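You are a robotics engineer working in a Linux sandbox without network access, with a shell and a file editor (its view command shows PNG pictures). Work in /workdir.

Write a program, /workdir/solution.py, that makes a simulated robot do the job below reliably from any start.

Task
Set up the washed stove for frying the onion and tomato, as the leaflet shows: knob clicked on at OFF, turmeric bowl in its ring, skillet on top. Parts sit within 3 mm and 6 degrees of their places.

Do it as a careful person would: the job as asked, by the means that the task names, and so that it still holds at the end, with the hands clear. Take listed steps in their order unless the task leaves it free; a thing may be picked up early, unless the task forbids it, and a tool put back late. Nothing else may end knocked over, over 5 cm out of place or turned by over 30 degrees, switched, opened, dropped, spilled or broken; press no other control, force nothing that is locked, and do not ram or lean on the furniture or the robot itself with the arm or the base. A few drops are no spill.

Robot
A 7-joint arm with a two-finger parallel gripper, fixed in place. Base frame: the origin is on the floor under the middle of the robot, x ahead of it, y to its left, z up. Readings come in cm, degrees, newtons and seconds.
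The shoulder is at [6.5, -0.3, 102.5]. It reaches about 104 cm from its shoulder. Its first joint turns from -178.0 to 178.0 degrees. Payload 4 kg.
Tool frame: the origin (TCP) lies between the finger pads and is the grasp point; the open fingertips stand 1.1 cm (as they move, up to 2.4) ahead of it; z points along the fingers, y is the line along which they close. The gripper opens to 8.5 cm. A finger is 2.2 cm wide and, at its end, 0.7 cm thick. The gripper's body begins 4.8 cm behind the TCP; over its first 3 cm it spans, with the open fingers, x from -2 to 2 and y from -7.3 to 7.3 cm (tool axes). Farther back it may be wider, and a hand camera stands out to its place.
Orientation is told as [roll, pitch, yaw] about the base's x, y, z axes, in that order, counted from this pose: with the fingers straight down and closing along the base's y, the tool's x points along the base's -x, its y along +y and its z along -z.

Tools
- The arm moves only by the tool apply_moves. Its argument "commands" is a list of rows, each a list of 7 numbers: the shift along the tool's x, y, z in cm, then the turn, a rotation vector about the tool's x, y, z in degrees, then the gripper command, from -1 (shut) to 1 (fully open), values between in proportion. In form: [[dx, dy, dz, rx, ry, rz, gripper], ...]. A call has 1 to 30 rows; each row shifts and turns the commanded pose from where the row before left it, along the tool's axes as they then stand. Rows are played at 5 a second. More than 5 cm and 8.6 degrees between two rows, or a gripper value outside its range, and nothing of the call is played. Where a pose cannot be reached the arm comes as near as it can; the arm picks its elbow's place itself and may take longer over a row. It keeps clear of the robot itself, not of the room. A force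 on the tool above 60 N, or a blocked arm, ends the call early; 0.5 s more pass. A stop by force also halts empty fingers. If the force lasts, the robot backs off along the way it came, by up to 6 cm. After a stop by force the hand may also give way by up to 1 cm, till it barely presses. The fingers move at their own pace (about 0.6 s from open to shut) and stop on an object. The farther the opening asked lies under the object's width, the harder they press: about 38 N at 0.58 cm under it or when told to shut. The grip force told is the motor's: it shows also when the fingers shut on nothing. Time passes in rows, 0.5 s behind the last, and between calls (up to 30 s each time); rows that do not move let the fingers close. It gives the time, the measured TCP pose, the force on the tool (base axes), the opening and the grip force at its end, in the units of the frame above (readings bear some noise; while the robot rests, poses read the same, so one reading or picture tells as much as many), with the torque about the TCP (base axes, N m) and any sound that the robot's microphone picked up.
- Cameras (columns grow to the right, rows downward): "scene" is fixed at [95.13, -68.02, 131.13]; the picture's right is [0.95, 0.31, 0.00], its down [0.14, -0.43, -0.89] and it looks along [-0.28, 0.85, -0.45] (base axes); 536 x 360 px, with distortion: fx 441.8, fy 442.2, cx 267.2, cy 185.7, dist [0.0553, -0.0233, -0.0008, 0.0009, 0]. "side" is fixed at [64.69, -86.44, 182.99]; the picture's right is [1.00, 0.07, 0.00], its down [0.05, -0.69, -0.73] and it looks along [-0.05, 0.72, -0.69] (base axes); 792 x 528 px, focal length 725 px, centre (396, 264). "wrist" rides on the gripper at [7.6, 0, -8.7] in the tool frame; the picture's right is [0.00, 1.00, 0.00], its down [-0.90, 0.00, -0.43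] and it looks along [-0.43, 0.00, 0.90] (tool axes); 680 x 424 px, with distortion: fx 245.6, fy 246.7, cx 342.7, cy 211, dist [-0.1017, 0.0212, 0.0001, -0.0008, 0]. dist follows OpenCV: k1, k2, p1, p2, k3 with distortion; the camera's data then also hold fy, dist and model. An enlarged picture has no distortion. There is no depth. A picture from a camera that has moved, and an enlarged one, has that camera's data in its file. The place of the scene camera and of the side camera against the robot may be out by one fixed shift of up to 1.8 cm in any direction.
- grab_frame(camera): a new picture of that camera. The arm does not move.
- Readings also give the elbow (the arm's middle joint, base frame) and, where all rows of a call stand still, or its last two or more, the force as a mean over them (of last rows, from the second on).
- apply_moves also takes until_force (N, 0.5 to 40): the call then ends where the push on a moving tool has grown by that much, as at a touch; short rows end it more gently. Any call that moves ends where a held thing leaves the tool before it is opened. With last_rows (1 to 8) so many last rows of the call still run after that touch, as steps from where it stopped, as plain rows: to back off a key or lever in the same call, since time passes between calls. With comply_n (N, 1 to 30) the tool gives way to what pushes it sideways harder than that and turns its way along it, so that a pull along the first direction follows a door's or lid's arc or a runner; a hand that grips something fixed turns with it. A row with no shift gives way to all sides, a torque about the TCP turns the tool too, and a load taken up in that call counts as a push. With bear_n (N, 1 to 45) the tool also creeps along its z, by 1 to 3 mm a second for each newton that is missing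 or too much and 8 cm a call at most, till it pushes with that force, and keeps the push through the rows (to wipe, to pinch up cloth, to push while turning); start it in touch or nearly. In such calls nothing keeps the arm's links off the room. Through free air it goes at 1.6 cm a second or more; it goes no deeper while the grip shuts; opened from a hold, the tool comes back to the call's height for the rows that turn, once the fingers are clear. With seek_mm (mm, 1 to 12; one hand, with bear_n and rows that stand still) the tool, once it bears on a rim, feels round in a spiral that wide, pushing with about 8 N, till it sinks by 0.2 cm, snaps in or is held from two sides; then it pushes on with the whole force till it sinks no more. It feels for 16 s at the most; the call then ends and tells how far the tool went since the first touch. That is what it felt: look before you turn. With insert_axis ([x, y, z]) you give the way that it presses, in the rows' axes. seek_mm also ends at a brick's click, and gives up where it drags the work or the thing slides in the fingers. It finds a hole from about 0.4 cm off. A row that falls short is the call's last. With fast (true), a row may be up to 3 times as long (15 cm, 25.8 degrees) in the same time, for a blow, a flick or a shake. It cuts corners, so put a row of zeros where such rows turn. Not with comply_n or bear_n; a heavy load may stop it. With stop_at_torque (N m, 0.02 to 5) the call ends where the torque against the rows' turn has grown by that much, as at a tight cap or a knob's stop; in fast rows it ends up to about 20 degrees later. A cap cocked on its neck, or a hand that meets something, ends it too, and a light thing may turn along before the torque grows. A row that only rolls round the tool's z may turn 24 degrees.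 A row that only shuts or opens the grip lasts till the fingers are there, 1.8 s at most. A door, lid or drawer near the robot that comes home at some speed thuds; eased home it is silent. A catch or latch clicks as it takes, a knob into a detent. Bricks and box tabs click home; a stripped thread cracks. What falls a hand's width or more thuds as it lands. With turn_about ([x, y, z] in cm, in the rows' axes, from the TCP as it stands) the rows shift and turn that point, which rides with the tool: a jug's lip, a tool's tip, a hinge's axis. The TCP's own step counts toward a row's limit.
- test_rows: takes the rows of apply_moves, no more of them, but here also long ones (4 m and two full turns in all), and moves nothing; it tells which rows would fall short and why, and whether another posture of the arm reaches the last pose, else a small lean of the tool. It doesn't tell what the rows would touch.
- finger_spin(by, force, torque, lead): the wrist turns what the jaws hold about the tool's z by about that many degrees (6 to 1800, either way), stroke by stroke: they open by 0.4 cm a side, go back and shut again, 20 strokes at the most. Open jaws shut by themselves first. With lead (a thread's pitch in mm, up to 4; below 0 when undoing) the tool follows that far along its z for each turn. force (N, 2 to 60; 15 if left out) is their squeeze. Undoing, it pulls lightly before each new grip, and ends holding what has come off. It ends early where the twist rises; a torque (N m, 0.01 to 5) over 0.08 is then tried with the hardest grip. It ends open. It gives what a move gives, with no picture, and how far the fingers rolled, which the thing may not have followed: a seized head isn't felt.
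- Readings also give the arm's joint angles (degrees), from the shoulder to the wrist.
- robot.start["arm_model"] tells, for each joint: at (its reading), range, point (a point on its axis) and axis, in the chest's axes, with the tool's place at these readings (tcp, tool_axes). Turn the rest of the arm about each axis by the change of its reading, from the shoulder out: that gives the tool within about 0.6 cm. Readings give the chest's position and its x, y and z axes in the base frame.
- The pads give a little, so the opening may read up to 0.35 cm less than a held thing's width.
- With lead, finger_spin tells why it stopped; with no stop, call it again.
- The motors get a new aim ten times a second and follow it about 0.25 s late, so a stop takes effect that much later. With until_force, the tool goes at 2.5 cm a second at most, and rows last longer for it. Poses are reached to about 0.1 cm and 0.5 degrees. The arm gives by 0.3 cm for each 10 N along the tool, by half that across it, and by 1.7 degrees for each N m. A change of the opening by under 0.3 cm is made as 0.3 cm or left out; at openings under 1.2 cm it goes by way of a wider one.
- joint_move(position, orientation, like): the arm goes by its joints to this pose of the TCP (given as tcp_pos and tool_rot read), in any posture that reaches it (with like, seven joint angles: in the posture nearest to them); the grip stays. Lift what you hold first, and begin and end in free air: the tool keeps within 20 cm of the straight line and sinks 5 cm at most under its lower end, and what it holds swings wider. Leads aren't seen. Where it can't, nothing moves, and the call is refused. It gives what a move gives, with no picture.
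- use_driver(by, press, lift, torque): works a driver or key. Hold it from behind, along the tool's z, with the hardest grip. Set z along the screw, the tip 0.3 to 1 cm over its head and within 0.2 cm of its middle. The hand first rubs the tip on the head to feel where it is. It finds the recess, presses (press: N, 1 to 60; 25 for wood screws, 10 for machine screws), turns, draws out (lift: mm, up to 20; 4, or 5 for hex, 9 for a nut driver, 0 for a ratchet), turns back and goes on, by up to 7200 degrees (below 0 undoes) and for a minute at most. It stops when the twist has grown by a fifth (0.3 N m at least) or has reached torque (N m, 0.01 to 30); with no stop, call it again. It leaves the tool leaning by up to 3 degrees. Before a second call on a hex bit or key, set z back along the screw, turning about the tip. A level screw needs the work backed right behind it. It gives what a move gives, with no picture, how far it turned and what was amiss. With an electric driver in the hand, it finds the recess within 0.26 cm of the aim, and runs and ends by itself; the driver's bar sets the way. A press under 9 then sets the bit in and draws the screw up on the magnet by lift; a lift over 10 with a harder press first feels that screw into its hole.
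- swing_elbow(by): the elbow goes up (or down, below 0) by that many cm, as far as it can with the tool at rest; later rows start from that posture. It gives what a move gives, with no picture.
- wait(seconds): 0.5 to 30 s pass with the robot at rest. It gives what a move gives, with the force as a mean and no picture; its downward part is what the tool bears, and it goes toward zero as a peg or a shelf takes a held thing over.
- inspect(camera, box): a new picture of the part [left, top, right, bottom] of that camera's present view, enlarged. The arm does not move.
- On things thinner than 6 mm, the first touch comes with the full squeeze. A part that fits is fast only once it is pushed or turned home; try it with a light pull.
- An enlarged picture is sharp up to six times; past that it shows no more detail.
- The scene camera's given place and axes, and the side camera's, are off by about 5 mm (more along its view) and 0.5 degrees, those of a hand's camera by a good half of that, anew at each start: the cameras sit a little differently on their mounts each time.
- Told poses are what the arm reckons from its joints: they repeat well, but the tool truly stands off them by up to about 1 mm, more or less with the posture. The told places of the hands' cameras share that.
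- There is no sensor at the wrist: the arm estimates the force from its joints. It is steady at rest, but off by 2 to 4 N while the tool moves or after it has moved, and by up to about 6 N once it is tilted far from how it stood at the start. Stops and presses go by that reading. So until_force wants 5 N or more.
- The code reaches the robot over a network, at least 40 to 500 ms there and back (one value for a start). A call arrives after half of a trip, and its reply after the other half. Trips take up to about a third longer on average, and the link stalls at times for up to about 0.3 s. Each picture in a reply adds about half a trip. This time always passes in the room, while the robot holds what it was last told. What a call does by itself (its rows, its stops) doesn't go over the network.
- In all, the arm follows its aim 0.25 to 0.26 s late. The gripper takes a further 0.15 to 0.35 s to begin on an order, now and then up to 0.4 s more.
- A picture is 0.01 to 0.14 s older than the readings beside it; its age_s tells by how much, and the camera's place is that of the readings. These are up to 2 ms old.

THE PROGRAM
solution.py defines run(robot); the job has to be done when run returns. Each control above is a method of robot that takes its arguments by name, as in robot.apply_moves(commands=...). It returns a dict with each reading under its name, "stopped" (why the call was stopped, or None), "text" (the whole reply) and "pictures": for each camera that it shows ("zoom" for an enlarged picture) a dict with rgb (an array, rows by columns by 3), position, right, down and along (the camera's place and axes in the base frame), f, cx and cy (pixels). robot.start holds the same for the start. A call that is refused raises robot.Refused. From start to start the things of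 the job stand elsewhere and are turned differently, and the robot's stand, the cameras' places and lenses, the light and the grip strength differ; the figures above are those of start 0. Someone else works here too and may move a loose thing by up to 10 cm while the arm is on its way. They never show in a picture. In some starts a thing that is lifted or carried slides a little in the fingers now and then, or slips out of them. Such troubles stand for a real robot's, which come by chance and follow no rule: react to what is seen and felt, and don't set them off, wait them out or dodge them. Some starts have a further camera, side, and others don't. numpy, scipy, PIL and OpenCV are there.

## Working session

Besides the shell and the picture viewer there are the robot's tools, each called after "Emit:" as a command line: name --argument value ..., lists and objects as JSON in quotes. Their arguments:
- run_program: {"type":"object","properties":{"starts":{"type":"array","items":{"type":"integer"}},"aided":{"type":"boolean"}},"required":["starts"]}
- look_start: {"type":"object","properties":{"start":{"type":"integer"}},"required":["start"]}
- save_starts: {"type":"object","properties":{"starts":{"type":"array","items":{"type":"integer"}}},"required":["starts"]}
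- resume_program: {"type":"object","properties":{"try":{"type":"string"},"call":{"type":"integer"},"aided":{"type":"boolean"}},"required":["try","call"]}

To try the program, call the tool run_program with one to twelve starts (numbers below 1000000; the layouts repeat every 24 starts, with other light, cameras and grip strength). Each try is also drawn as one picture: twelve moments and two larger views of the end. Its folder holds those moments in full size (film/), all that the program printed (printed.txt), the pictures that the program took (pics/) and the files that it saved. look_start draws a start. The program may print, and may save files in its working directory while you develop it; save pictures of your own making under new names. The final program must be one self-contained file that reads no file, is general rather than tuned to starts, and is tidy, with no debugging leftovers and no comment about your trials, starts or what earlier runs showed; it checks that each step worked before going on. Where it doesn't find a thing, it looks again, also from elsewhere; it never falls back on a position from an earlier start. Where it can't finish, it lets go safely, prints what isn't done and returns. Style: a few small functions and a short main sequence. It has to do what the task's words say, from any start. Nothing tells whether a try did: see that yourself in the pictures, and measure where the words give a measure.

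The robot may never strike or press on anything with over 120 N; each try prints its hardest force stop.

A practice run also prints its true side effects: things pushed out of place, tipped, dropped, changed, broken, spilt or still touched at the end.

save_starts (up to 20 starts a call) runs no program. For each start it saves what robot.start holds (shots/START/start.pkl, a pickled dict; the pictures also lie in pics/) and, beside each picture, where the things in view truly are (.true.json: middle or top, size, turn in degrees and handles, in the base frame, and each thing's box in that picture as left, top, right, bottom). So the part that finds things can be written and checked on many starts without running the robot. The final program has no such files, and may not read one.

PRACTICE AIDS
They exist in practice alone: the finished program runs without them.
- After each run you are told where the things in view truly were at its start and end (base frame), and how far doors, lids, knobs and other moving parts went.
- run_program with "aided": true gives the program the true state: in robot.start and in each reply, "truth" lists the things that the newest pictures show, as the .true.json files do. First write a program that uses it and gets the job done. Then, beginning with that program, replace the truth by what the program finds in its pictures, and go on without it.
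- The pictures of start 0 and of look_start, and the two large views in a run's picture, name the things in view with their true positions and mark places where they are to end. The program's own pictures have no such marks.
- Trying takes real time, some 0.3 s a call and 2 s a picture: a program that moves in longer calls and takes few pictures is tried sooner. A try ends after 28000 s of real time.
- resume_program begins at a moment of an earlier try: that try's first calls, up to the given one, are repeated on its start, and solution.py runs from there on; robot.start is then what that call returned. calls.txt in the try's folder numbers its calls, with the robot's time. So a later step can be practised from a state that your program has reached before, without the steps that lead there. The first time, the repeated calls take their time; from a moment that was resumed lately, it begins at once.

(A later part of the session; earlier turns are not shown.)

```bash
cd /workdir/dev; ls; cat mk.sh; wc -l p*.py; cat p1_motion.py
```

```text
ba.py
ba2.py
ba3.pkl
cal.pkl
cal3.pkl
e1.py
e2.py
e20.py
e21.py
e22.py
e23.py
e24.py
e25.py
e3.py
e4.py
ed.py
lay.py
lg.py
lib0.py
mk.sh
mont.py
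mv.py
off.py
p1_motion.py
p2_shapes.py
p3_vision.py
p4_plan.py
p5_job.py
p8_drop.py
p8_flip.py
p9_debug.py
rum.py
rz.py
s1.py
s2.py
s3.py
s4.py
sm.py
sol_020.py
sv.py
t1.py
t10.py
t11.py
t12.py
t13.py
t14.py
t15.py
t16.py
t17.py
t18.py
t19.py
t2.py
t20.py
t21.py
t22.py
t23.py
t24.py
t3.py
t4.py
t5.py
t6.py
t7.py
t8.py
t9.py
views1.pkl
views3.pkl
vis0.py
x.py
x1.py
cd /workdir/dev; cat p1_motion.py p2_shapes.py p3_vision.py p4_plan.py p5_job.py $1 > ../solution.py; python3 -c "import sys; sys.path.insert(0,'/workdir'); import solution"; wc -l ../solution.py
  220 p1_motion.py
  195 p2_shapes.py
  300 p3_vision.py
   95 p4_plan.py
  359 p5_job.py
   49 p8_drop.py
   34 p8_flip.py
   97 p9_debug.py
 1349 total
"""Set the washed stove up as its leaflet shows.

Order: drip ring, burner head, flame ring, flame spreader, pronged stand, knob, bowl, skillet.
Each part is found with the hand camera by fitting its edges, gripped, measured again in the
fingers, put on its seat and checked there.  Lengths are in cm, angles in degrees, and a pose
is a 4 x 4 matrix in the base frame.
"""
from dataclasses import dataclass, field, replace

import cv2
import numpy as np
from scipy.optimize import least_squares
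from scipy.signal import fftconvolve
from scipy.spatial.transform import Rotation


# ---------------------------------------------------------------- poses

def pose(at=(0, 0, 0), yaw=0.0, lean=(0, 0)):
    """The pose at a point, leaning by a level rotation vector and then turned by yaw."""
    T = np.eye(4)
    T[:3, :3] = (Rotation.from_rotvec([0, 0, yaw], degrees=True)
                 * Rotation.from_rotvec([*lean, 0], degrees=True)).as_matrix()
    T[:3, 3] = at
    return T


def angles(T):
    """The yaw and lean of a pose."""
    turn = Rotation.from_matrix(T[:3, :3])
    _, _, z, w = turn.as_quat()
    yaw = wrap(np.degrees(2 * np.arctan2(z, w)))
    rest = Rotation.from_rotvec([0, 0, -yaw], degrees=True) * turn
    return yaw, rest.as_rotvec(degrees=True)[:2]


def leaning(T):
    return np.degrees(np.arccos(np.clip(T[2, 2], -1, 1)))


def wrap(angle, period=360):
    return (angle + period / 2) % period - period / 2


def place(T, points):
    """Points brought to a pose, or to each of a stack of poses."""
    return np.asarray(points, float) @ np.swapaxes(T[..., :3, :3], -1, -2) + (T[:3, 3] if T.ndim == 2 else T[:, None, :3, 3])


def shifted(T, by):
    return pose(by) @ T


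def nudge(step):
    """The pose of a step, or of each of some steps: a shift and a rotation vector."""
    step = np.array(step, float)
    T = np.zeros((*step.shape[:-1], 4, 4))
    T[..., :3, :3] = Rotation.from_rotvec(step[..., 3:], degrees=True).as_matrix()
    T[..., :3, 3], T[..., 3, 3] = step[..., :3], 1
    return T


def step_of(T):
    return np.r_[T[:3, 3], Rotation.from_matrix(T[:3, :3]).as_rotvec(degrees=True)]


inv, norm = np.linalg.inv, np.linalg.norm
DOWN = np.diag([1.0, -1, -1, 1])    # fingers down, camera on the +x side


# ---------------------------------------------------------------- arm

UPPER_ARM, FOREARM = 42.1, 31.4
WRIST = 30.95       # from the wrist's centre to the TCP
REACH = 72.2        # from the shoulder to the wrist's centre, elbow still a little bent
BEND = 109          # of the wrist, a little short of its stop
CLEAR = 97          # the empty hand travels with its TCP this high
OPEN = 8.5
STILL = np.zeros(6)
TOLD_ZERO = np.diag([-1.0, 1, -1])      # the tool's axes when tool_rot reads zero
CAMERA = np.array([[0, -0.903, -0.430, 7.6], [1, 0, 0, 0], [0, -0.430, 0.903, -8.7], [0, 0, 0, 1]])
CAMERA_LEAN = 25.5  # the hand leans this much when its camera looks straight down


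def finger_tip(gap):
    """How far the fingertips stand ahead of the TCP at this opening."""
    return np.sqrt(5.75 ** 2 - (gap / 2 - 0.55) ** 2) - 3.3


class Arm:
    """Moves the tool from its measured pose."""

    def __init__(self, robot):
        self.robot, self.grip, self.snapped = robot, 1.0, False
        self.shoulder = np.add(robot.start["chest position"], robot.start["arm_model"]["point"][1])
        self.read(robot.start)

    def read(self, reply):
        self.reply, self.gap, self.joints = reply, reply["finger_gap"], reply["joint angles"]
        self.snapped |= any(sound in str(reply.get("heard")) for sound in ("snap", "click"))
        self.tool = pose(reply["tcp_pos"])
        self.tool[:3, :3] = Rotation.from_euler("xyz", reply["tool_rot"], degrees=True).as_matrix() @ TOLD_ZERO
        return reply

    def bearing(self, point):
        return np.degrees(np.arctan2(point[..., 1] - self.shoulder[1], point[..., 0] - self.shoulder[0]))

    def stretch(self, T):
        return norm(T[..., :3, 3] - WRIST * T[..., :3, 2] - self.shoulder, axis=-1)

    def twist(self, T):
        """How far the hand is turned from its middle position, camera outward."""
        turn = np.arctan2(T[..., 1, 0] + T[..., 0, 1], T[..., 0, 0] - T[..., 1, 1])
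        return wrap(np.degrees(turn) - self.bearing(T[..., :3, 3] - WRIST * T[..., :3, 2]))

    def wrist_joints(self, tools):
        """The angles of the last three joints at some tool poses, with the elbow up."""
        x, y, z = (tools[:, :3, 3] - WRIST * tools[:, :3, 2] - self.shoulder).T
        span = self.stretch(tools)
        fold = np.arccos(np.clip((FOREARM ** 2 + span ** 2 - UPPER_ARM ** 2) / (2 * FOREARM * span), -1, 1))
        forearm = Rotation.from_euler("ZY", np.c_[np.arctan2(y, x), np.arccos(z / span) + fold])
        roll, bend, turn = (forearm.inv() * Rotation.from_matrix(tools[:, :3, :3])).as_euler("ZYZ", degrees=True).T
        return -roll, bend, wrap(180 - turn)

    def drawn_in(self, T, strain=0):
        """The pose, shifted level to or from the shoulder by as little as the joints require."""
        out = (place(T, (0, 0, -WRIST)) - self.shoulder) * (1, 1, 0)
        shifts = max(24 - norm(out), 0) - np.arange(0, 40, 0.25)
        tools = nudge(np.outer(shifts, np.r_[out / norm(out), 0, 0, 0])) @ T
        able = (self.stretch(tools) < REACH + strain) & (self.wrist_joints(tools)[1] < BEND + 4 * strain)
        return tools[np.argmax(able)]

    def course(self, T, near=0):
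        """Position, yaw and lean of a tool pose; the yaw is counted so that the wrist can follow it."""
        twist = near + wrap(self.twist(T) - near)
        return np.r_[T[:3, 3], self.bearing(place(T, (0, 0, -WRIST))) + twist, angles(T @ DOWN)[1]]

    def rows(self, goals, speed):
        """Rows along straight legs through the goals, easing in and out of each."""
        rows, here, a = [], self.tool, self.course(self.tool, self.joints[4] + self.joints[6])
        for b in map(self.course, goals):
            way = b - a
            count = int(np.ceil(max(norm(way[:3]) / (speed / 5), (abs(way[3]) + norm(way[4:])) / min(8, speed / 2), 1)))
            pace = np.r_[0.3, 0.7, np.ones(count - 2), 0.7, 0.3] if count > 2 else np.ones(count)
            for q in a + np.outer(np.cumsum(pace) / pace.sum(), way):
                there = self.drawn_in(pose(q[:3], q[3], q[4:]) @ DOWN, strain=0.8)
                step = step_of(inv(here) @ there)
                for share in range(int(max(norm(step[:3]) / 4.9, norm(step[3:]) / 8.4)) + 1, 0, -1):
                    rows.append(step_of(inv(here) @ there) / share)
                    here = here @ nudge(rows[-1])
            a = b
        return rows

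    def move(self, *goals, speed=20, touch=None):
        """Go through the goals; False if the arm was stopped or fell short."""
        rows = self.rows(goals, speed) + [STILL]
        guard = {"until_force": touch} if touch else {}
        for i in range(0, len(rows), 30):
            reply = self.play(rows[i:i + 30], **guard)
            if reply["stopped"] or "out of reach" in reply["text"]:
                self.rest()
                return False
        if self.miss(goals[-1]) > 0.3:
            self.rest()
        return self.miss(goals[-1]) < 1.0

    def travel(self, goal, gap=OPEN):
        """Take the empty hand to the goal over the top of everything, opening it to gap on the way."""
        up, over = (self.drawn_in(shifted(T, (0, 0, max(CLEAR - T[2, 3], 0)))) for T in (self.tool, goal))
        if self.miss(up) > 1:
            self.move(up, speed=24)
        if abs(self.joints[4]) > 110:
            self.unfold(self.bearing(self.tool[:3, 3]))
        self.grip = 2 * gap / OPEN - 1
        return self.move(over, goal, speed=24)

    def play(self, rows, **options):
        """Play rows of steps with the grip as it is."""
        commands = [[*map(float, row), self.grip] for row in rows]
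        return self.read(self.robot.apply_moves(commands=commands, **options))

    def feel_in(self):
        """Bear down lightly and feel round till the held part sinks into its seat."""
        self.play([STILL] * 10, bear_n=10, seek_mm=3, insert_axis=(-self.tool[2, :3]).tolist())

    def press(self, force):
        """Push along the fingers, up to this force, till something snaps home; then take the push off."""
        start, depth, step = self.tool, 0, np.array([0, 0, 0.1, 0, 0, 0])
        while not self.snapped and self.reply["ft_force"][2] < force and depth < 5:
            self.play([step, step, STILL])
            depth += 2 * step[2]
        self.play([step / step[2] * ((inv(start) @ self.tool)[2, 3] - depth) / 5] * 5 + [STILL])

    def unfold(self, bearing):
        """Hold the camera high over the table on this bearing, with the elbow up and the wrist untwisted."""
        goal = pose(self.shoulder, bearing) @ pose((47, 0, 10.5), lean=(0, -CAMERA_LEAN)) @ DOWN
        turn = Rotation.from_matrix(goal[:3, :3] @ TOLD_ZERO).as_euler("xyz", degrees=True)
        self.move(shifted(self.tool, goal[:3, 3] - self.tool[:3, 3]), speed=24)
        try:
            self.read(self.robot.joint_move(position=goal[:3, 3].tolist(), orientation=turn.tolist(),
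                                            like=[float(bearing), 10, 0, 95, 0, 50, 0]))
        except self.robot.Refused:
            self.move(goal)

    def miss(self, goal):
        step = step_of(inv(self.tool) @ goal)
        return max(norm(step[:3]), norm(step[3:]) / 5)

    def settle(self, goal):
        """Take out what a move has left of the way to the goal."""
        for _ in range(2):
            if self.miss(goal) > 0.06:
                self.move(goal, speed=5)

    def rest(self):
        return self.read(self.robot.wait(seconds=0.5))

    def jaws(self, gap):
        self.grip = float(np.clip(2 * gap / OPEN - 1, -1, 1))
        self.play([STILL])
```

```bash
cd /workdir/dev; cat p2_shapes.py
```

```text
# ---------------------------------------------------------------- shapes

def circle(radius, z, count):
    a = np.linspace(0, 2 * np.pi, count, endpoint=False)
    return np.c_[radius * np.cos(a), radius * np.sin(a), z + 0 * a]


def box_lines(x0, x1, y0, y1, z):
    corners = [(x0, y0, z), (x1, y0, z), (x1, y1, z), (x0, y1, z)]
    return list(zip(corners, corners[1:] + corners[:1]))


def hand_pieces(gap):
    """Points on convex pieces that enclose the hand as its camera sees it, in the tool frame."""
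    tip, half = finger_tip(gap), gap / 2
    pieces = [[(1.15, half, tip), (1.15, half + 0.75, tip), (1.15, half + 1.5, tip - 2.5),
               (1.15, half, tip - 4), (1.15, half + 1.5, tip - 4)],
              [(1.4, half + 0.2, tip - 3.6), (1.4, half + 2, tip - 3.6), (2, half + 3.1, tip - 5.6),
               (2, half - 0.6, tip - 5.2), (2, 0.6, -7.8), (2, 5.6 + 0.2 * gap, -7.8)],
              [(2, 0, -4.8), (2, 3.2, -4.8), (3.8, 0, -7.8), (3, 3.8, -7.8)]]
    corners = [np.array([(sx * x, side * y, z) for x, y, z in piece for sx in (1, -1)])
               for piece in pieces for side in (1, -1)]
    return [np.array([(a + b) / 2 for i, a in enumerate(box) for b in box[i:]]) for box in corners]


def hand_cloud(gap):
    """Points on the whole hand, with its camera and the wrist, in the tool frame."""
    camera = [(x, y, z) for x, z in ((5, -8), (8, -7.8), (11, -7)) for y in (-4.5, -2, 0, 2, 4.5)]
    wrist = [(4.8 * np.cos(a), 4.8 * np.sin(a), z) for a in np.arange(0, 6.2, 0.52) for z in (-11, -16, -24)]
    return np.vstack([*hand_pieces(gap), camera, wrist])


@dataclass(eq=False)
class Shape:
    """A thing's edges, about an upright axis through the middle of its foot."""
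    name: str
    section: list                   # outline (radius, height) of its round body
    rings: list                     # its round edges: (radius, height[, x, y])
    lines: list = field(default_factory=list)
    period: float = 0               # it looks the same after this turn; 0 if it is round
    patch: tuple = None             # a circle on it (radius, height), and its tint there against the table

    def __post_init__(self):
        points, tangents = [], []
        for r, z, *centre in self.rings:
            count = int(np.clip(20 * r, 16, 100))
            points.append(circle(r, z, count) + (*(centre or (0, 0)), 0))
            tangents.append(np.cross((0, 0, 1), circle(1, 0, count)))
        for a, b in np.array(self.lines, float):
            count = int(np.clip(4 * norm(b - a), 3, 30))
            points.append(a + (b - a) * np.linspace(0.1, 0.9, count)[:, None])
            tangents.append(np.tile((b - a) / norm(b - a), (count, 1)))
        self.points, self.tangents = np.vstack(points), np.vstack(tangents)
        self.radius, self.height = np.max(self.section, axis=0)
        self.solid = np.zeros((300, 600), np.float32)
        cv2.fillPoly(self.solid, [np.round(np.multiply(self.section, 50)).astype(np.int32)], 1)
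        tops = [(r / 50, np.flatnonzero(column)[-1] / 50) for r, column in enumerate(self.solid.T) if column.any()]
        self.cloud = np.vstack([self.points, *(circle(r, z, 300) for r, z in tops[::-8])])
        self.hull = np.vstack([circle(r, z, 12 + int(2 * r)) for r, z in self.section])
        self.solid = cv2.erode(self.solid, np.ones((3, 3)))
        middle = [ring for ring in self.rings if len(ring) == 2]
        self.round = Shape(self.name, self.section, middle) if self.period and middle else self

    def in_sight(self, eye):
        """Which edge points the round body itself does not hide from an eye."""
        rays = eye - self.points
        rays /= norm(rays, axis=1, keepdims=True)
        way = self.points[:, None] + rays[:, None] * np.geomspace(0.12, 5, 24)[:, None]
        return sample(self.solid, 50 * np.stack([norm(way[..., :2], axis=2), way[..., 2]], -1)).max(1) < 0.5


SPINDLE, BOWL_RING = (8.2, -14.3), (-8.2, -14.0)
STOVE = Shape(
    "stove", [(1.3, 0), (3.4, 0), (3.4, 0.55), (3.1, 0.85), (1.55, 0.85), (1.3, 0.55)],
    [(8.2, 0), (3.4, 0.55), (1.3, 0.55), (7.6, 0), (3.1, 0.85), (1.55, 0.85),
     (2.6, 0, *BOWL_RING), (3.1, 0, *BOWL_RING), (2.2, 0, *SPINDLE)],
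    box_lines(-13, 13, -18.5, 11.5, -0.2) + box_lines(6.9, 9.5, -11.75, -10.65, 0)
    + box_lines(6.9, 9.5, -17.95, -16.85, 0) + box_lines(3.1, 5.7, -14.85, -13.75, 0), 360)
FINGERS = Shape(        # the grey strips on the open fingers, in the tool frame
    "fingers", [(0, 0)], [],
    [((1.1, side * a[0], a[1]), (1.1, side * b[0], b[1])) for side in (1, -1)
     for a, b in box_lines(4.44, 4.97, -2.71, 0.7, 0)] * 4, 360)


# ---------------------------------------------------------------- parts

@dataclass(eq=False)
class Grip:
    tool: np.ndarray    # the tool's pose in the part's frame
    width: float
    opening: float
    cost: float
    final: bool         # good for seating the part, and not only for moving it


def grips(width, spare, reach, low, headings, tilts, best=90, turn=0, flare=0):
    """Grips with the fingertips down to height low, reach away from the axis on each of the headings.

    The hand tilts about the closing line (more than best only to move the part), is turned
    against the heading, and leans outward by flare to follow a wall.
    """
    found = []
    for heading in headings:
        for tilt in tilts:
            rise = np.sin(np.radians(tilt))
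            tips = (pose(yaw=heading) @ pose((-reach, 0, low), lean=(0, -flare)) @ pose(yaw=turn)
                    @ pose((0.8 * rise, 0, 1.1 * abs(rise)), lean=(0, -tilt)))
            found.append(Grip(tips @ DOWN @ pose((0, 0, -finger_tip(width))), width, min(width + spare, OPEN),
                              (tilt / 15) ** 2, abs(tilt) <= best))
    return found


def turning_grips(width, low, top, low_overturned):
    """Grips across a small part from all round, for turning it up again after a fall."""
    over = pose((0, 0, top), lean=(0, 180))
    return grips(width, 2, 0, low, [0], range(-90, 91, 15), -1) + [
        replace(grip, tool=over @ grip.tool) for grip in grips(width, 2, 0, low_overturned, [0], range(-75, 76, 15), -1)]


@dataclass(eq=False)
class Part(Shape):
    seat: np.ndarray = None     # its place in the stove's frame
    entry: float = 1            # height over its seat at which it is clear of the stove
    grips: list = None
    drop: float = -0.3          # height over its seat to which it is lowered, unless it touches first
    push: float = 0             # force that it may take to push it home
    topple: float = 180         # how far it may lean after a fall
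    detail: Shape = None        # more of its edges, where they are needed to tell which way up it lies

    def __post_init__(self):
        super().__post_init__()
        self.detail, self.middle = self.detail or self, np.array([0, 0, self.height / 2])
        inside = np.argwhere(self.solid) / 50
        z, r = inside[np.linspace(0, len(inside) - 1, 40).astype(int)].T
        self.body = np.c_[r * np.cos(2.4 * np.arange(40)), r * np.sin(2.4 * np.arange(40)), z]
        clouds = {(width, opening): np.vstack([hand_cloud(opening)[::2], hand_pieces(width)[0], hand_pieces(width)[1]])
                  for width, opening in {(grip.width, grip.opening) for grip in self.grips}}
        self.tools = np.array([grip.tool for grip in self.grips])
        self.hands = np.array([place(grip.tool, clouds[grip.width, grip.opening]) for grip in self.grips])


def prongs():
    tops = [[(3.9, side, 5.5), (9.2, side, 5.5)] for side in (-0.18, 0.18)]
    return [place(pose(yaw=a), top) for a in (0, 90, 180, 270) for top in tops]


ROUND, TILTS = range(0, 360, 15), range(0, 46, 5)
DRIP_RING = Part(
    "drip ring", [(3.5, 0), (6.45, 0), (7.2, 1.5), (6.9, 1.5), (6.24, 0.12), (3.5, 0.3)],
    [(7.2, 1.5), (3.5, 0.3), (6.24, 0.12), (6.9, 1.5)], patch=(5, 0.1, 0.2, -0.37), seat=pose(), entry=0.9,
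    grips=[grip for turn in (90, -90) for grip in grips(0.25, 1, 6.38, 0.7, ROUND, [0], turn=turn, flare=32)], drop=0.25, topple=50)
HEAD = Part(
    "burner head", [(0.89, 0), (1.25, 0), (1.25, 2.4), (2.8, 2.4), (2.8, 3.6), (2.2, 3.6), (2.05, 3.45), (2.05, 3), (0.89, 3)],
    [(2.8, 3.6), (0.89, 3), (2.2, 3.6), (2.05, 3.45), (2.05, 3), (2.8, 2.4), (0.89, 0), (1.2, 0.05)], patch=(2.5, 3.6, -0.25, -0.36),
    seat=pose((0, 0, -1.4)), entry=2.25,
    grips=grips(5.6, 2, 0, 2.5, ROUND, TILTS, 25) + turning_grips(5.6, 2.3, 3.6, 0.3))
FLAME_RING = Part(
    "flame ring", [(0.86, 0), (1.95, 0), (1.95, 0.5), (2.9, 0.5), (2.9, 1.29), (2.4, 1.48), (1.05, 1.5), (0.86, 1.25)],
    [(2.9, 1.29), (1.05, 1.5), (0.86, 1.25), (2.9, 0.5), (1.95, 0), (0.86, 0)], patch=(1.5, 1.5, -0.35, 0.75),
    seat=pose((0, 0, 1.7)), entry=0.5,
    grips=grips(5.8, 2, 0, 0.6, ROUND, (0, 5, 10, 15)) + grips(5.8, 2, 0, 0.3, ROUND, TILTS, -1)
    + turning_grips(5.8, 0.3, 1.5, 0.3))
SPREADER = Part(
    "flame spreader", [(0, 0), (0.8, 0), (0.8, 0.55), (1.5, 0.55), (1.5, 1.36), (0, 1.6)],
    [(1.5, 1.36), (1.5, 0.55), (0.8, 0)], patch=(0.9, 1.5, -1.1, -0.4), seat=pose((0, 0, 2.6)), entry=0.5,
    grips=grips(3, 2, 0, 0.7, ROUND, (0, 5, 10, 15)) + grips(3, 2, 0, 0.3, ROUND, TILTS, -1)
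    + turning_grips(3, 0.3, 1.6, 0.3))
STAND = Part(
    "pronged stand", [(8.28, 0), (8.78, 0), (8.78, 1.25), (8.28, 1.25)],
    [(8.78, 1.25), (8.28, 1.25), (8.28, 0.1), (8.78, 0.1)], prongs(), 90, (8.5, 1.2, -1.15, -0.3),
    seat=pose(yaw=45), entry=1, topple=60,
    grips=[grip for turn in (0, 180) for grip in grips(0.36, 2, 6.2, 3.6, (0, 90, 180, 270), TILTS, turn=turn)])
KNOB_SECTION = [(0, 0), (1.9, 0), (1.9, 1), (1.65, 1.45), (0.55, 1.45), (0.55, 2.6), (0, 2.6)]
STRIPE = box_lines(-0.16, 0.16, 0.05, 1.57, 2.6)
RIDGE = box_lines(-0.5, 0.5, -1.65, 1.65, 2.55) + [((x, y, 1.5), (x, y, 2.5)) for x in (-0.5, 0.5) for y in (-1.65, 1.65)]
KNOB = Part(
    "gas knob", KNOB_SECTION, [(1.9, 1), (1.9, 0)], STRIPE * 3, 360, (1.3, 1.45, -1.2, -0.4),
    seat=pose((*SPINDLE, 0.2)), entry=1.1, push=52,
    detail=Shape("gas knob", KNOB_SECTION, [(1.9, 1.1), (1.9, 0), (0.33, 0), (1.65, 1.45)], STRIPE * 2 + RIDGE, 360),
    grips=grips(1.1, 2, 0, 1.55, (90, 270), [0]) + grips(3.8, 2, 0, 0.3, ROUND, TILTS, -1)
    + turning_grips(3.8, 0.3, 2.6, 1.2))
BOWL = Part(
    "turmeric bowl", [(0, 0), (2.3, 0), (2.93, 2.6), (2.67, 2.6), (2.15, 0.25), (0, 0.25)],
    [(2.93, 2.6), (2.67, 2.6)], patch=(2.8, 2.6, 0.2, -0.32), seat=pose((*BOWL_RING, 0)), entry=0.4, topple=15,
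    grips=grips(5.8, 2, 0, 1.2, ROUND, TILTS))
SKILLET = Part(
    "skillet", [(0, 0), (8.1, 0), (10, 4.1), (9.5, 4.1), (7.9, 1.5), (0, 1.5)], [(10, 4.1), (9.5, 4.1)],
    [line for side in (-1, 1) for line in (((10, 1.15 * side, 3.7), (12, 1.15 * side, 3.7)),
                                           ((12, 1.25 * side, 3.65), (24, 1.25 * side, 5.4)))] * 2,
    360, (9.75, 4.1, -1.1, -0.15), seat=pose((0, 0, 5.5)), entry=0.3, topple=25,
    grips=[grip for turn in (90, -90) for grip in grips(0.4, 1.6, 8.85, 1.85, range(-130, 131, 10), [0], turn=turn, flare=22)])
PARTS = [DRIP_RING, HEAD, FLAME_RING, SPREADER, STAND, KNOB, BOWL, SKILLET]
SEARCH_ORDER = [SKILLET, STAND, DRIP_RING, FLAME_RING, HEAD, BOWL, KNOB, SPREADER]     # the most distinct first
```

```bash
cd /workdir/dev; cat p3_vision.py
```

```text
# ---------------------------------------------------------------- pictures

GRID = 0.2          # cell of a plan view
TABLE = 74.0        # height of the table top


class View:
    """A picture of the hand camera; mount is how the camera sits off its told place.

    The hand is masked out, unless gap is None.
    """

    def __init__(self, picture, tool, gap, mount):
        self.lens, self.rgb, self.tool = picture, picture["rgb"].astype(np.float32), tool
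        self.told = pose(picture["position"])
        axes = np.column_stack([picture["right"], picture["down"], picture["along"]])
        self.told[:3, :3] = Rotation.from_matrix(axes).as_matrix()
        self.camera = self.told @ mount
        self.tone = cv2.GaussianBlur(16 * np.sqrt(self.rgb + 4), (0, 0), 1.0)
        self.slope = slopes(self.tone, 1.0)
        self.free = np.ones(self.rgb.shape[:2], np.float32)
        for piece in hand_pieces(gap) if gap is not None else ():
            self.hide(place(tool, piece))
        margin = 2 * int(picture["f"] / 120) + 1
        self.free = cv2.erode(self.free, np.ones((margin, margin)), borderValue=0)

    def hide(self, points):
        """Leave out of the picture what lies within the outline of these points."""
        outline = np.clip(self.project(points), -5000, 5000).astype(np.int32)
        cv2.fillConvexPoly(self.free, cv2.convexHull(outline), 0)

    def project(self, points, camera=None):
        local = place(inv(self.camera if camera is None else camera), points)
        x, y = (np.clip(local[..., i] / np.maximum(local[..., 2], 0.1), -3, 3) for i in (0, 1))
        if "dist" in self.lens:
            (k1, k2, p1, p2, _), r2 = self.lens["dist"], x * x + y * y
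            k = 1 + k1 * r2 + k2 * r2 * r2
            x, y = (x * k + 2 * p1 * x * y + p2 * (r2 + 2 * x * x),
                    y * k + 2 * p2 * x * y + p1 * (r2 + 2 * y * y))
        f = self.lens["f"]
        return np.stack([x * f + self.lens["cx"], y * self.lens.get("fy", f) + self.lens["cy"]], -1) - 0.5

    def scale(self, point):
        """Pixels per cm at a point."""
        return self.lens["f"] / max(place(inv(self.camera), point)[2], 1)

    def shows(self, points):
        """The share of some points that is in the picture, and not behind the hand."""
        return sample(self.free, self.project(points)[None]).mean()

    def promise(self, shape, poses, blur):
        """For each of many poses, how well the picture's edges near the shape's run along with them."""
        scale = self.scale(poses[0, :3, 3])
        slope = self.slope * self.free
        slope = cv2.GaussianBlur(np.dstack([slope.real, slope.imag]), (0, 0), max(blur * scale, 0.5))
        seen = np.flatnonzero(shape.in_sight(place(inv(poses[0]), self.camera[:3, 3])))
        seen = seen[::1 + len(seen) // 120]
        pixels, ahead = (self.project(place(poses, shape.points[seen] + by * shape.tangents[seen])) for by in (0, 0.01))
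        along = np.exp(-2j * np.angle((ahead - pixels) @ (1, 1j)))
        return -(sample(slope, pixels) @ (1, 1j) * along).real.mean(1)

    def hued(self, part, table_tint):
        """How nearly each pixel has the part's colour."""
        return self.free * alike(tint(cv2.GaussianBlur(self.rgb, (0, 0), 1.5)) - table_tint, part)

    def edges(self, shape, T, window):
        """Look across the shape's edges, up to window to either side, for the picture's edges.

        Gives the indices of the edge points in sight, the pixels found for them, the
        directions looked in, and whether an edge running the right way was found.
        """
        points, tangents = place(T, shape.points), shape.tangents @ T[:3, :3].T
        pixels = self.project(points)
        seen = np.flatnonzero((sample(self.free, pixels[None])[0] > 0.5)
                              & shape.in_sight(place(inv(T), self.camera[:3, 3])))
        if not len(seen):
            return seen, np.zeros((0, 2)), np.zeros((0, 2)), np.zeros(0, bool)
        pixels = pixels[seen]
        along = self.project(points[seen] + 0.01 * tangents[seen]) - pixels
        along /= norm(along, axis=1, keepdims=True) + 1e-9
        across = along[:, ::-1] * (1, -1)
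        reach = max(1.5, window * self.scale(T[:3, 3]))
        offsets = np.arange(-np.ceil(reach) - 1, np.ceil(reach) + 1.1, 0.5)
        line = pixels[:, None] + across[:, None] * offsets[:, None]
        strips = np.array([sample(self.tone, line + k * along[:, None]) for k in (-2, 0, 2)])
        rise = norm(strips.mean(0)[:, 2:] - strips.mean(0)[:, :-2], axis=2)
        drift = norm(strips[2] - strips[0], axis=2)[:, 1:-1] / 4
        before, here, after, offsets = rise[:, :-2], rise[:, 1:-1], rise[:, 2:], offsets[2:-2]
        peaks = (here >= before) & (here > after) & (here > 1.2 + 2 * drift[:, 1:-1])
        best = np.argmax(peaks * np.sqrt(here) * np.exp(-(offsets / reach) ** 2), axis=1)
        a, b, c, found = (m[np.arange(len(best)), best] for m in (before, here, after, peaks))
        offset = offsets[best] + np.clip(0.25 * (a - c) / np.minimum(a - 2 * b + c, -1e-6), -0.25, 0.25)
        return seen, pixels + across * offset[:, None], across, found & (abs(offset) <= reach)


def slopes(image, soft):
    """The direction of an image's slopes as doubled angles; near 1 in size where they are well over soft."""
    dy, dx = np.gradient(image, axis=(0, 1))
    slope = ((dx + 1j * dy) ** 2).mean(2)
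    return slope / (abs(slope) + soft ** 2)


def sample(image, pixels):
    pixels = pixels.astype(np.float32)
    return cv2.remap(image, pixels[..., 0], pixels[..., 1], cv2.INTER_LINEAR)


def misfit(view, shape, T, match, camera=None):
    """How far, in cm, the shape's edges lie from the picture's edges matched with them."""
    seen, pixels, across, found = match
    gaps = ((view.project(place(T, shape.points[seen]), camera) - pixels) * across).sum(1)
    return gaps[found] / view.scale(T[:3, 3])


def solve(errors, slack, start, window):
    """The values, within about slack of zero, that make the errors least; outliers count little."""
    def weighed(x):
        e = errors(x * slack) / (0.3 * window)
        return np.r_[np.sign(e) * np.sqrt(np.log1p(e * e)) * 0.5, x]
    return slack * least_squares(weighed, start / slack, method="lm", max_nfev=12 * (len(slack) + 1)).x


def fit(view, shape, T, slack, windows=(0.4, 0.25, 0.15, 0.1, 0.06, 0.06)):
    """Refine a shape's pose; slack says how freely it shifts and turns in its own axes."""
    slack, step = np.maximum(slack, 1e-4), np.zeros(6)
    for window in windows:
        match = view.edges(shape, T @ nudge(step), window)
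        step = solve(lambda s: misfit(view, shape, T @ nudge(s), match), slack, step, window)
    return T @ nudge(step)


def support(view, shape, T):
    """How many of the shape's edge points the picture bears out."""
    return view.edges(shape, T, 0.06)[3].sum()


def agreement(view, shape, T, window=0.06):
    """The share of the shape's edge points in sight that the picture bears out."""
    found = view.edges(shape, T, window)[3]
    return found.sum() / max(len(found), 0.25 * len(shape.points))


def promise(views, shape, poses, blur):
    return np.mean([view.promise(shape, poses, blur) for view in views], axis=0)


def search(views, shape, T, spread, pivot):
    """The most promising pose of a shape that may be shifted from T, and turned about a pivot, by up to the spread."""
    steps, random = np.zeros((1, 6)), np.random.default_rng(0)
    for stage, blur in enumerate((0.2, 0.12, 0.08, 0.05, 0.03)):
        tries = steps[random.integers(len(steps), size=2500)] + random.uniform(-1, 1, (2500, 6)) * 0.45 ** stage
        steps = np.vstack([steps, tries])
        poses = pivot @ nudge(steps * spread) @ inv(pivot) @ T
        best = np.argsort(0.01 * (steps ** 2).sum(1) - promise(views, shape, poses, blur))[:20]
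        steps = steps[best]
    return poses[best[0]]


def locate(view, shape, T, spread, pivot=None):
    """Fit a shape that may be off T by up to the spread: shifts and turns in the axes of the pivot, or its own."""
    slack = np.minimum(spread, (0.3, 0.3, 0.2, 2, 2, 3 * bool(shape.period)))
    guess = search([view], shape, T, spread, T if pivot is None else pivot)
    near, far = fit(view, shape, T, slack), fit(view, shape, guess, slack, (0.15, 0.1, 0.06, 0.06))
    return far if support(view, shape, far) > 1.02 * support(view, shape, near) else near


def locate_level(view, shape, T):
    """Fit a shape that stands level near T, at T's height."""
    T = locate(view, shape.round, T, (0.8, 0.8, 0, 0, 0, 0))
    return locate(view, shape, T, (0.15, 0.15, 0, 0, 0, shape.period / 2)) if shape.period else T


def locate_resting(view, shape, T):
    """Fit a shape that was last seen at T, and may lie cocked on something."""
    turn = 12 * bool(shape.period)
    level = locate(view, shape, T, (0.8, 0.8, 0.12, 0.5, 0.5, turn))
    if agreement(view, shape, level) > 0.75:
        return level
    cocked = locate(view, shape, shifted(T, (0, 0, 0.4)), (1.5, 1.5, 1.2, 18, 18, turn))
    return cocked if support(view, shape, cocked) > 1.15 * support(view, shape, level) else level


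def scatter(T, reach):
    """A pose shifted to each point of a level grid within reach."""
    x, y = np.mgrid[-reach:reach:0.5, -reach:reach:0.5]
    return nudge(np.c_[x.ravel(), y.ravel(), np.zeros((x.size, 4))][np.hypot(x, y).ravel() < reach]) @ T


def ranked(stacks, score):
    """The best pose of each of some stacks of poses, the very best first."""
    best = [max(zip(score(poses), poses), key=lambda pair: pair[0]) for poses in stacks]
    return [T for _, T in sorted(best, key=lambda pair: -pair[0])]


def fallen(views, part, ground, table_tint, spot, reach, coarse=1):
    """Poses in which a part may have come to rest within reach of a spot, any way up; the likeliest first."""
    step, stacks = coarse * min(15, 40 / part.radius), []
    for lean in np.linspace(0, part.topple, 1 + round(part.topple / step)):
        for yaw in np.linspace(0, 360, 1 + int(360 * np.sin(np.radians(lean)) / step), endpoint=False):
            stacks.append(scatter(pose(spot, yaw, (0, lean)) @ pose(-part.middle), reach))
            stacks[-1][:, 2, 3] -= ground.room(stacks[-1], part.hull)[0]
    hues = [view.hued(part, table_tint) for view in views]
    return ranked(stacks, lambda poses: promise(views, part.detail.round, poses, 0.2 * coarse ** 0.5) + np.mean(
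        [sample(hue, view.project(place(poses, part.body))).mean(1) for view, hue in zip(views, hues)], axis=0))


def locate_fallen(views, part, guesses):
    """Refine the first few unlike guesses in several views; gives the best, and the share of its edges borne out."""
    def matches(T):
        return np.concatenate([view.edges(shape, T, 0.08)[3] for view in views])

    shape, unlike, fits = part.detail, [], []
    for T in guesses:
        if len(unlike) < 6 and all(leaning(inv(T) @ other) > 80 / part.radius for other in unlike):
            unlike.append(T)
    for T in unlike:
        T = search(views, shape.round, T, (0.7, 0.7, 0.7, 12, 12, 0), T @ pose(part.middle))
        if part.period:
            spins = np.linspace(0, part.period, 45)
            T = max((T @ pose(yaw=yaw) for yaw in spins), key=lambda T: matches(T).sum())
            T = search(views, shape, T, (0.2, 0.2, 0.2, 3, 3, spins[1]), T)
        fits.append(T)
    T = max(fits, key=lambda T: (matches(T) - 0.6).sum())
    return T, matches(T).sum() / max(len(matches(T)), 0.5 * len(shape.points))


def tint(rgb):
    """Brightness and warmth of colours."""
    logs = np.log(rgb + 3)
    return np.stack([logs.mean(-1), logs[..., 0] - logs[..., 2]], -1)


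def alike(tints, shape):
    """How nearly some tints, taken against the table's, are the shape's."""
    apart = (np.minimum(tints, (0.25, 0.9)) - shape.patch[2:]) / (0.45, 0.22)
    return np.exp(-0.5 * (apart ** 2).sum(-1))


class Plan:
    """A view laid on the table's plane, round the point under the camera; for finding things anywhere in it."""

    def __init__(self, view, table_tint):
        self.view, self.eye = view, view.camera[:3, 3]
        x, y = np.meshgrid(*[np.arange(-250, 251) * GRID] * 2)
        self.cells = np.stack([x + self.eye[0], y + self.eye[1], 0 * x + TABLE], -1)
        pixels = view.project(self.cells)
        blur = max(0.7, 0.6 * GRID * view.lens["f"] / (self.eye[2] - TABLE))
        rgb, free = sample(cv2.GaussianBlur(view.rgb, (0, 0), blur), pixels), sample(view.free, pixels)
        self.slope = free * slopes(np.log(rgb + 10), 0.03)
        self.tint = tint(rgb) - table_tint

    def round_each(self, image, radius, height, turns):
        """For each cell, the mean of an image along a level circle about it, as the camera sees that."""
        zoom = (self.eye[2] - TABLE) / (self.eye[2] - height)
        cells = int(radius * zoom / GRID) + 3
        z = np.arange(-cells, cells + 1) + 1j * np.arange(-cells, cells + 1)[:, None]
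        ring = np.exp(-(abs(z) - radius * zoom / GRID) ** 2 / 0.6)
        means = fftconvolve(image, ring / ring.sum() * np.exp(-1j * turns * np.angle(z)), "same").real
        return cv2.warpAffine(means, cv2.getRotationMatrix2D((250, 250), 0, 1 / zoom), means.shape)

    def rub_out(self, shape, T):
        """Keep a known thing's edges from being taken for another's."""
        rays = place(T, shape.points) - self.eye
        for cell in rays[:, :2] / rays[:, 2:] * (TABLE - self.eye[2]) / GRID + 250:
            column, row = np.clip(np.round(cell), 2, 498).astype(int)
            self.slope[row - 2:row + 3, column - 2:column + 3] = 0

    def likely(self, shape, height, where=1):
        """The likeliest few places for a shape standing at this height, each with its score."""
        score = where * np.mean([self.round_each(self.slope, r, height + z, 2) for r, z in shape.round.rings[:3]], 0)
        if shape.patch:
            score = score * self.round_each(alike(self.tint, shape), shape.patch[0], height + shape.patch[1], 0)
        for _ in range(3):
            row, column = np.unravel_index(np.argmax(score), score.shape)
            yield score[row, column], pose([*self.cells[row, column, :2], height])
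            cv2.circle(score, (int(column), int(row)), int(1.5 / GRID), 0, -1)


def calibrate(views, hand, stove):
    """The camera's mount and the stove's pose that fit all views of the stove and one of the fingers."""
    slack = np.r_[[0.25] * 6, 1, 1, 1, 0.02, 0.02, 2, [0.01] * 3 * len(views)]
    own = [fit(view, STOVE, stove, (1, 1, 0.5, 0.4, 0.4, 1), (0.7, 0.5, 0.3, 0.2, 0.1)) for view in views]
    matches = [view.edges(STOVE, T, 0.08) for view, T in zip(views, own)]

    def stove_errors(x):
        cameras = [shifted(view.told @ nudge(x[:6]), by) for view, by in zip(views, x[12:].reshape(-1, 3))]
        return np.concatenate([misfit(view, STOVE, stove @ nudge(x[6:12]), match, camera)
                               for view, match, camera in zip(views, matches, cameras)])

    x = solve(stove_errors, slack, np.zeros(len(slack)), 0.4)
    hand.camera = hand.told @ nudge(x[:6])
    near = [hand.tool @ pose(np.subtract(cell, (3, 2, 1)) / 9) for cell in np.ndindex(7, 5, 3)]
    fingers = max(near, key=lambda T: agreement(hand, FINGERS, T, 0.08))
    match = hand.edges(FINGERS, fit(hand, FINGERS, fingers, (0.5, 0.5, 0.5, 0, 0, 0), (0.1, 0.06)), 0.06)
    for window in (0.4, 0.1):
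        x = solve(lambda x: np.r_[stove_errors(x), misfit(hand, FINGERS, hand.tool, match, hand.told @ nudge(x[:6]))],
                  slack, x, window)
    return nudge(x[:6]), stove @ nudge(x[6:12])
```

```bash
cd /workdir/dev; cat p4_plan.py
```

```text
# ---------------------------------------------------------------- planning

def on_stove(points):
    """Which points, in the stove's frame, lie over its top."""
    return (abs(points[..., 0]) < 13) & (abs(points[..., 1] + 3.5) < 15)


class Ground:
    """The height of whatever stands on the table; the room behind the stove is left to the leaflet."""

    def __init__(self, stove, places):
        self.frame = inv(stove)
        y, x = np.mgrid[-80:80:GRID, -80:80:GRID]
        top = np.where(on_stove(np.stack([x, y], -1)), 0, -8.0)
        top = np.where((x > -31) & (x < 23) & (y > 15), np.minimum(1.6 * (y - 15) - 6, 19), top)
        top[np.hypot(x - SPINDLE[0], y - SPINDLE[1]) < 0.6] = 1.4
        for shape, T in [(STOVE, stove), *places.items()]:
            points = place(self.frame @ T, shape.cloud)
            np.maximum.at(top, self.cells(points), points[:, 2])
        discs = [cv2.getStructuringElement(cv2.MORPH_ELLIPSE, (size, size)) for size in (3, 15)]
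        self.tight, self.roomy = (cv2.dilate(top, disc) for disc in discs)

    @staticmethod
    def cells(points):
        cells = np.clip((points[..., :2] + 80) / GRID + 0.5, 0, 160 / GRID - 1).astype(int)
        return cells[..., 1], cells[..., 0]

    def room(self, T, cloud):
        """How high the lowest points of a cloud at T are: over the ground, and over the ground nearby."""
        points = place(self.frame @ T, cloud)
        cells = self.cells(points)
        return [(points[..., 2] - top[cells]).min(-1) for top in (self.tight, self.roomy)]


def strain(arm, ground, part, T):
    """For each of a part's grips, how awkward it is with the part at T; infinite if it can't be done."""
    tools = T @ part.tools
    stretch = np.maximum(arm.stretch(tools), arm.stretch(shifted(tools, (0, 0, part.entry + 1.5))))
    roll, bend, turn = np.abs(arm.wrist_joints(tools))
    able = (stretch < REACH) & (stretch > 33) & (roll < 70) & (bend > 15) & (bend < BEND) & (turn < 145)
    over, near = ground.room(T, part.hands[able])
    cost = np.full(len(tools), np.inf)
    cost[able] = np.where(over > -0.1, np.clip(-2 * near, 0, 4), np.inf)
    return cost + (roll / 60) ** 2 + (turn / 90) ** 2 + (15 / bend) ** 2 + np.maximum(stretch - REACH + 1.5, 0)


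def resting_places(arm, ground, part, stove, T, attitude=np.eye(4)):
    """Free level places where a part may be put down, in this attitude, for a new grip."""
    inward = (arm.shoulder - T[:3, 3]) * (1, 1, 0)
    near = place(inv(stove), T[:3, 3] + np.outer((0, 4, 8), inward / norm(inward)))
    spots = [(x, y, -8) for x, y, _ in near if y > -15] + [(x, y, -8) for x in (-23, -32, -41) for y in (-12, -2)]
    if part.radius < 3:
        spots.append((0, -13.5, 0))
    foot = np.vstack([part.cloud[::7], part.hull])
    poses = [stove @ pose(spot, yaw) @ attitude for spot in spots for yaw in range(0, int(part.period or 360), 15)]
    return [there for there in poses if ground.room(there, foot)[1] > -0.1]


def turn_up(arm, ground, part, stove, T):
    """The grip and place that bring a toppled part upright, or else onto its side so that the next move can."""
    def strains(poses):
        return np.reshape([strain(arm, ground, part, there) for there in poses], (-1, len(part.grips)))

    spins = [pose(yaw=np.degrees(np.arctan2(T[2, 1], T[2, 0])) + yaw) for yaw in ROUND]
    upright = resting_places(arm, ground, part, stove, T)
    sides = [there for lean in (90, -90) for there in resting_places(
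        arm, ground, part, stove, T, pose((0, 0, part.radius), lean=(0, lean)) @ pose(-part.middle))]
    take, up, side = strains([T @ spin for spin in spins]), strains(upright), strains(sides)
    onward = (side + up.min(0, initial=np.inf)).min(1) + [30 + 5 * (there[2, 3] > stove[2, 3]) for there in sides]
    total = take[:, None] + np.vstack([up, side + onward[:, None]])
    if not np.isfinite(total).any():
        return None
    spin, rest, grip = np.unravel_index(np.argmin(total), total.shape)
    return replace(part.grips[grip], tool=spins[spin] @ part.tools[grip]), (upright + sides)[rest] @ inv(spins[spin]), False


def choose(arm, ground, part, stove, T):
    """The grip for a part at T, where to take it, and whether that is its seat; None if there is no way."""
    if part.radius < 3 and leaning(T) > 30:
        return turn_up(arm, ground, part, stove, T)
    own, final = np.array([(grip.cost, 0 if grip.final else np.inf) for grip in part.grips]).T
    take = strain(arm, ground, part, T) + own
    seats = [stove @ part.seat @ pose(yaw=yaw) for yaw in np.arange(0, 360, part.period or 15)]
    seat = np.array([strain(arm, ground, part, there) for there in seats]) + final
    best, grip = np.unravel_index(np.argmin(take + seat), seat.shape)
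    cost, way = take[grip] + seat[best, grip], (part.grips[grip], seats[best], True)
    if cost > 12:
        for there in resting_places(arm, ground, part, stove, T):
            rest = strain(arm, ground, part, there)
            total = 10 + (take + rest).min() + (rest + own + seat).min() + 4 * (there[2, 3] < stove[2, 3] - 1)
            if total < cost:
                cost, way = total, (part.grips[np.argmin(take + rest)], there, False)
    return way if cost < np.inf else None
```

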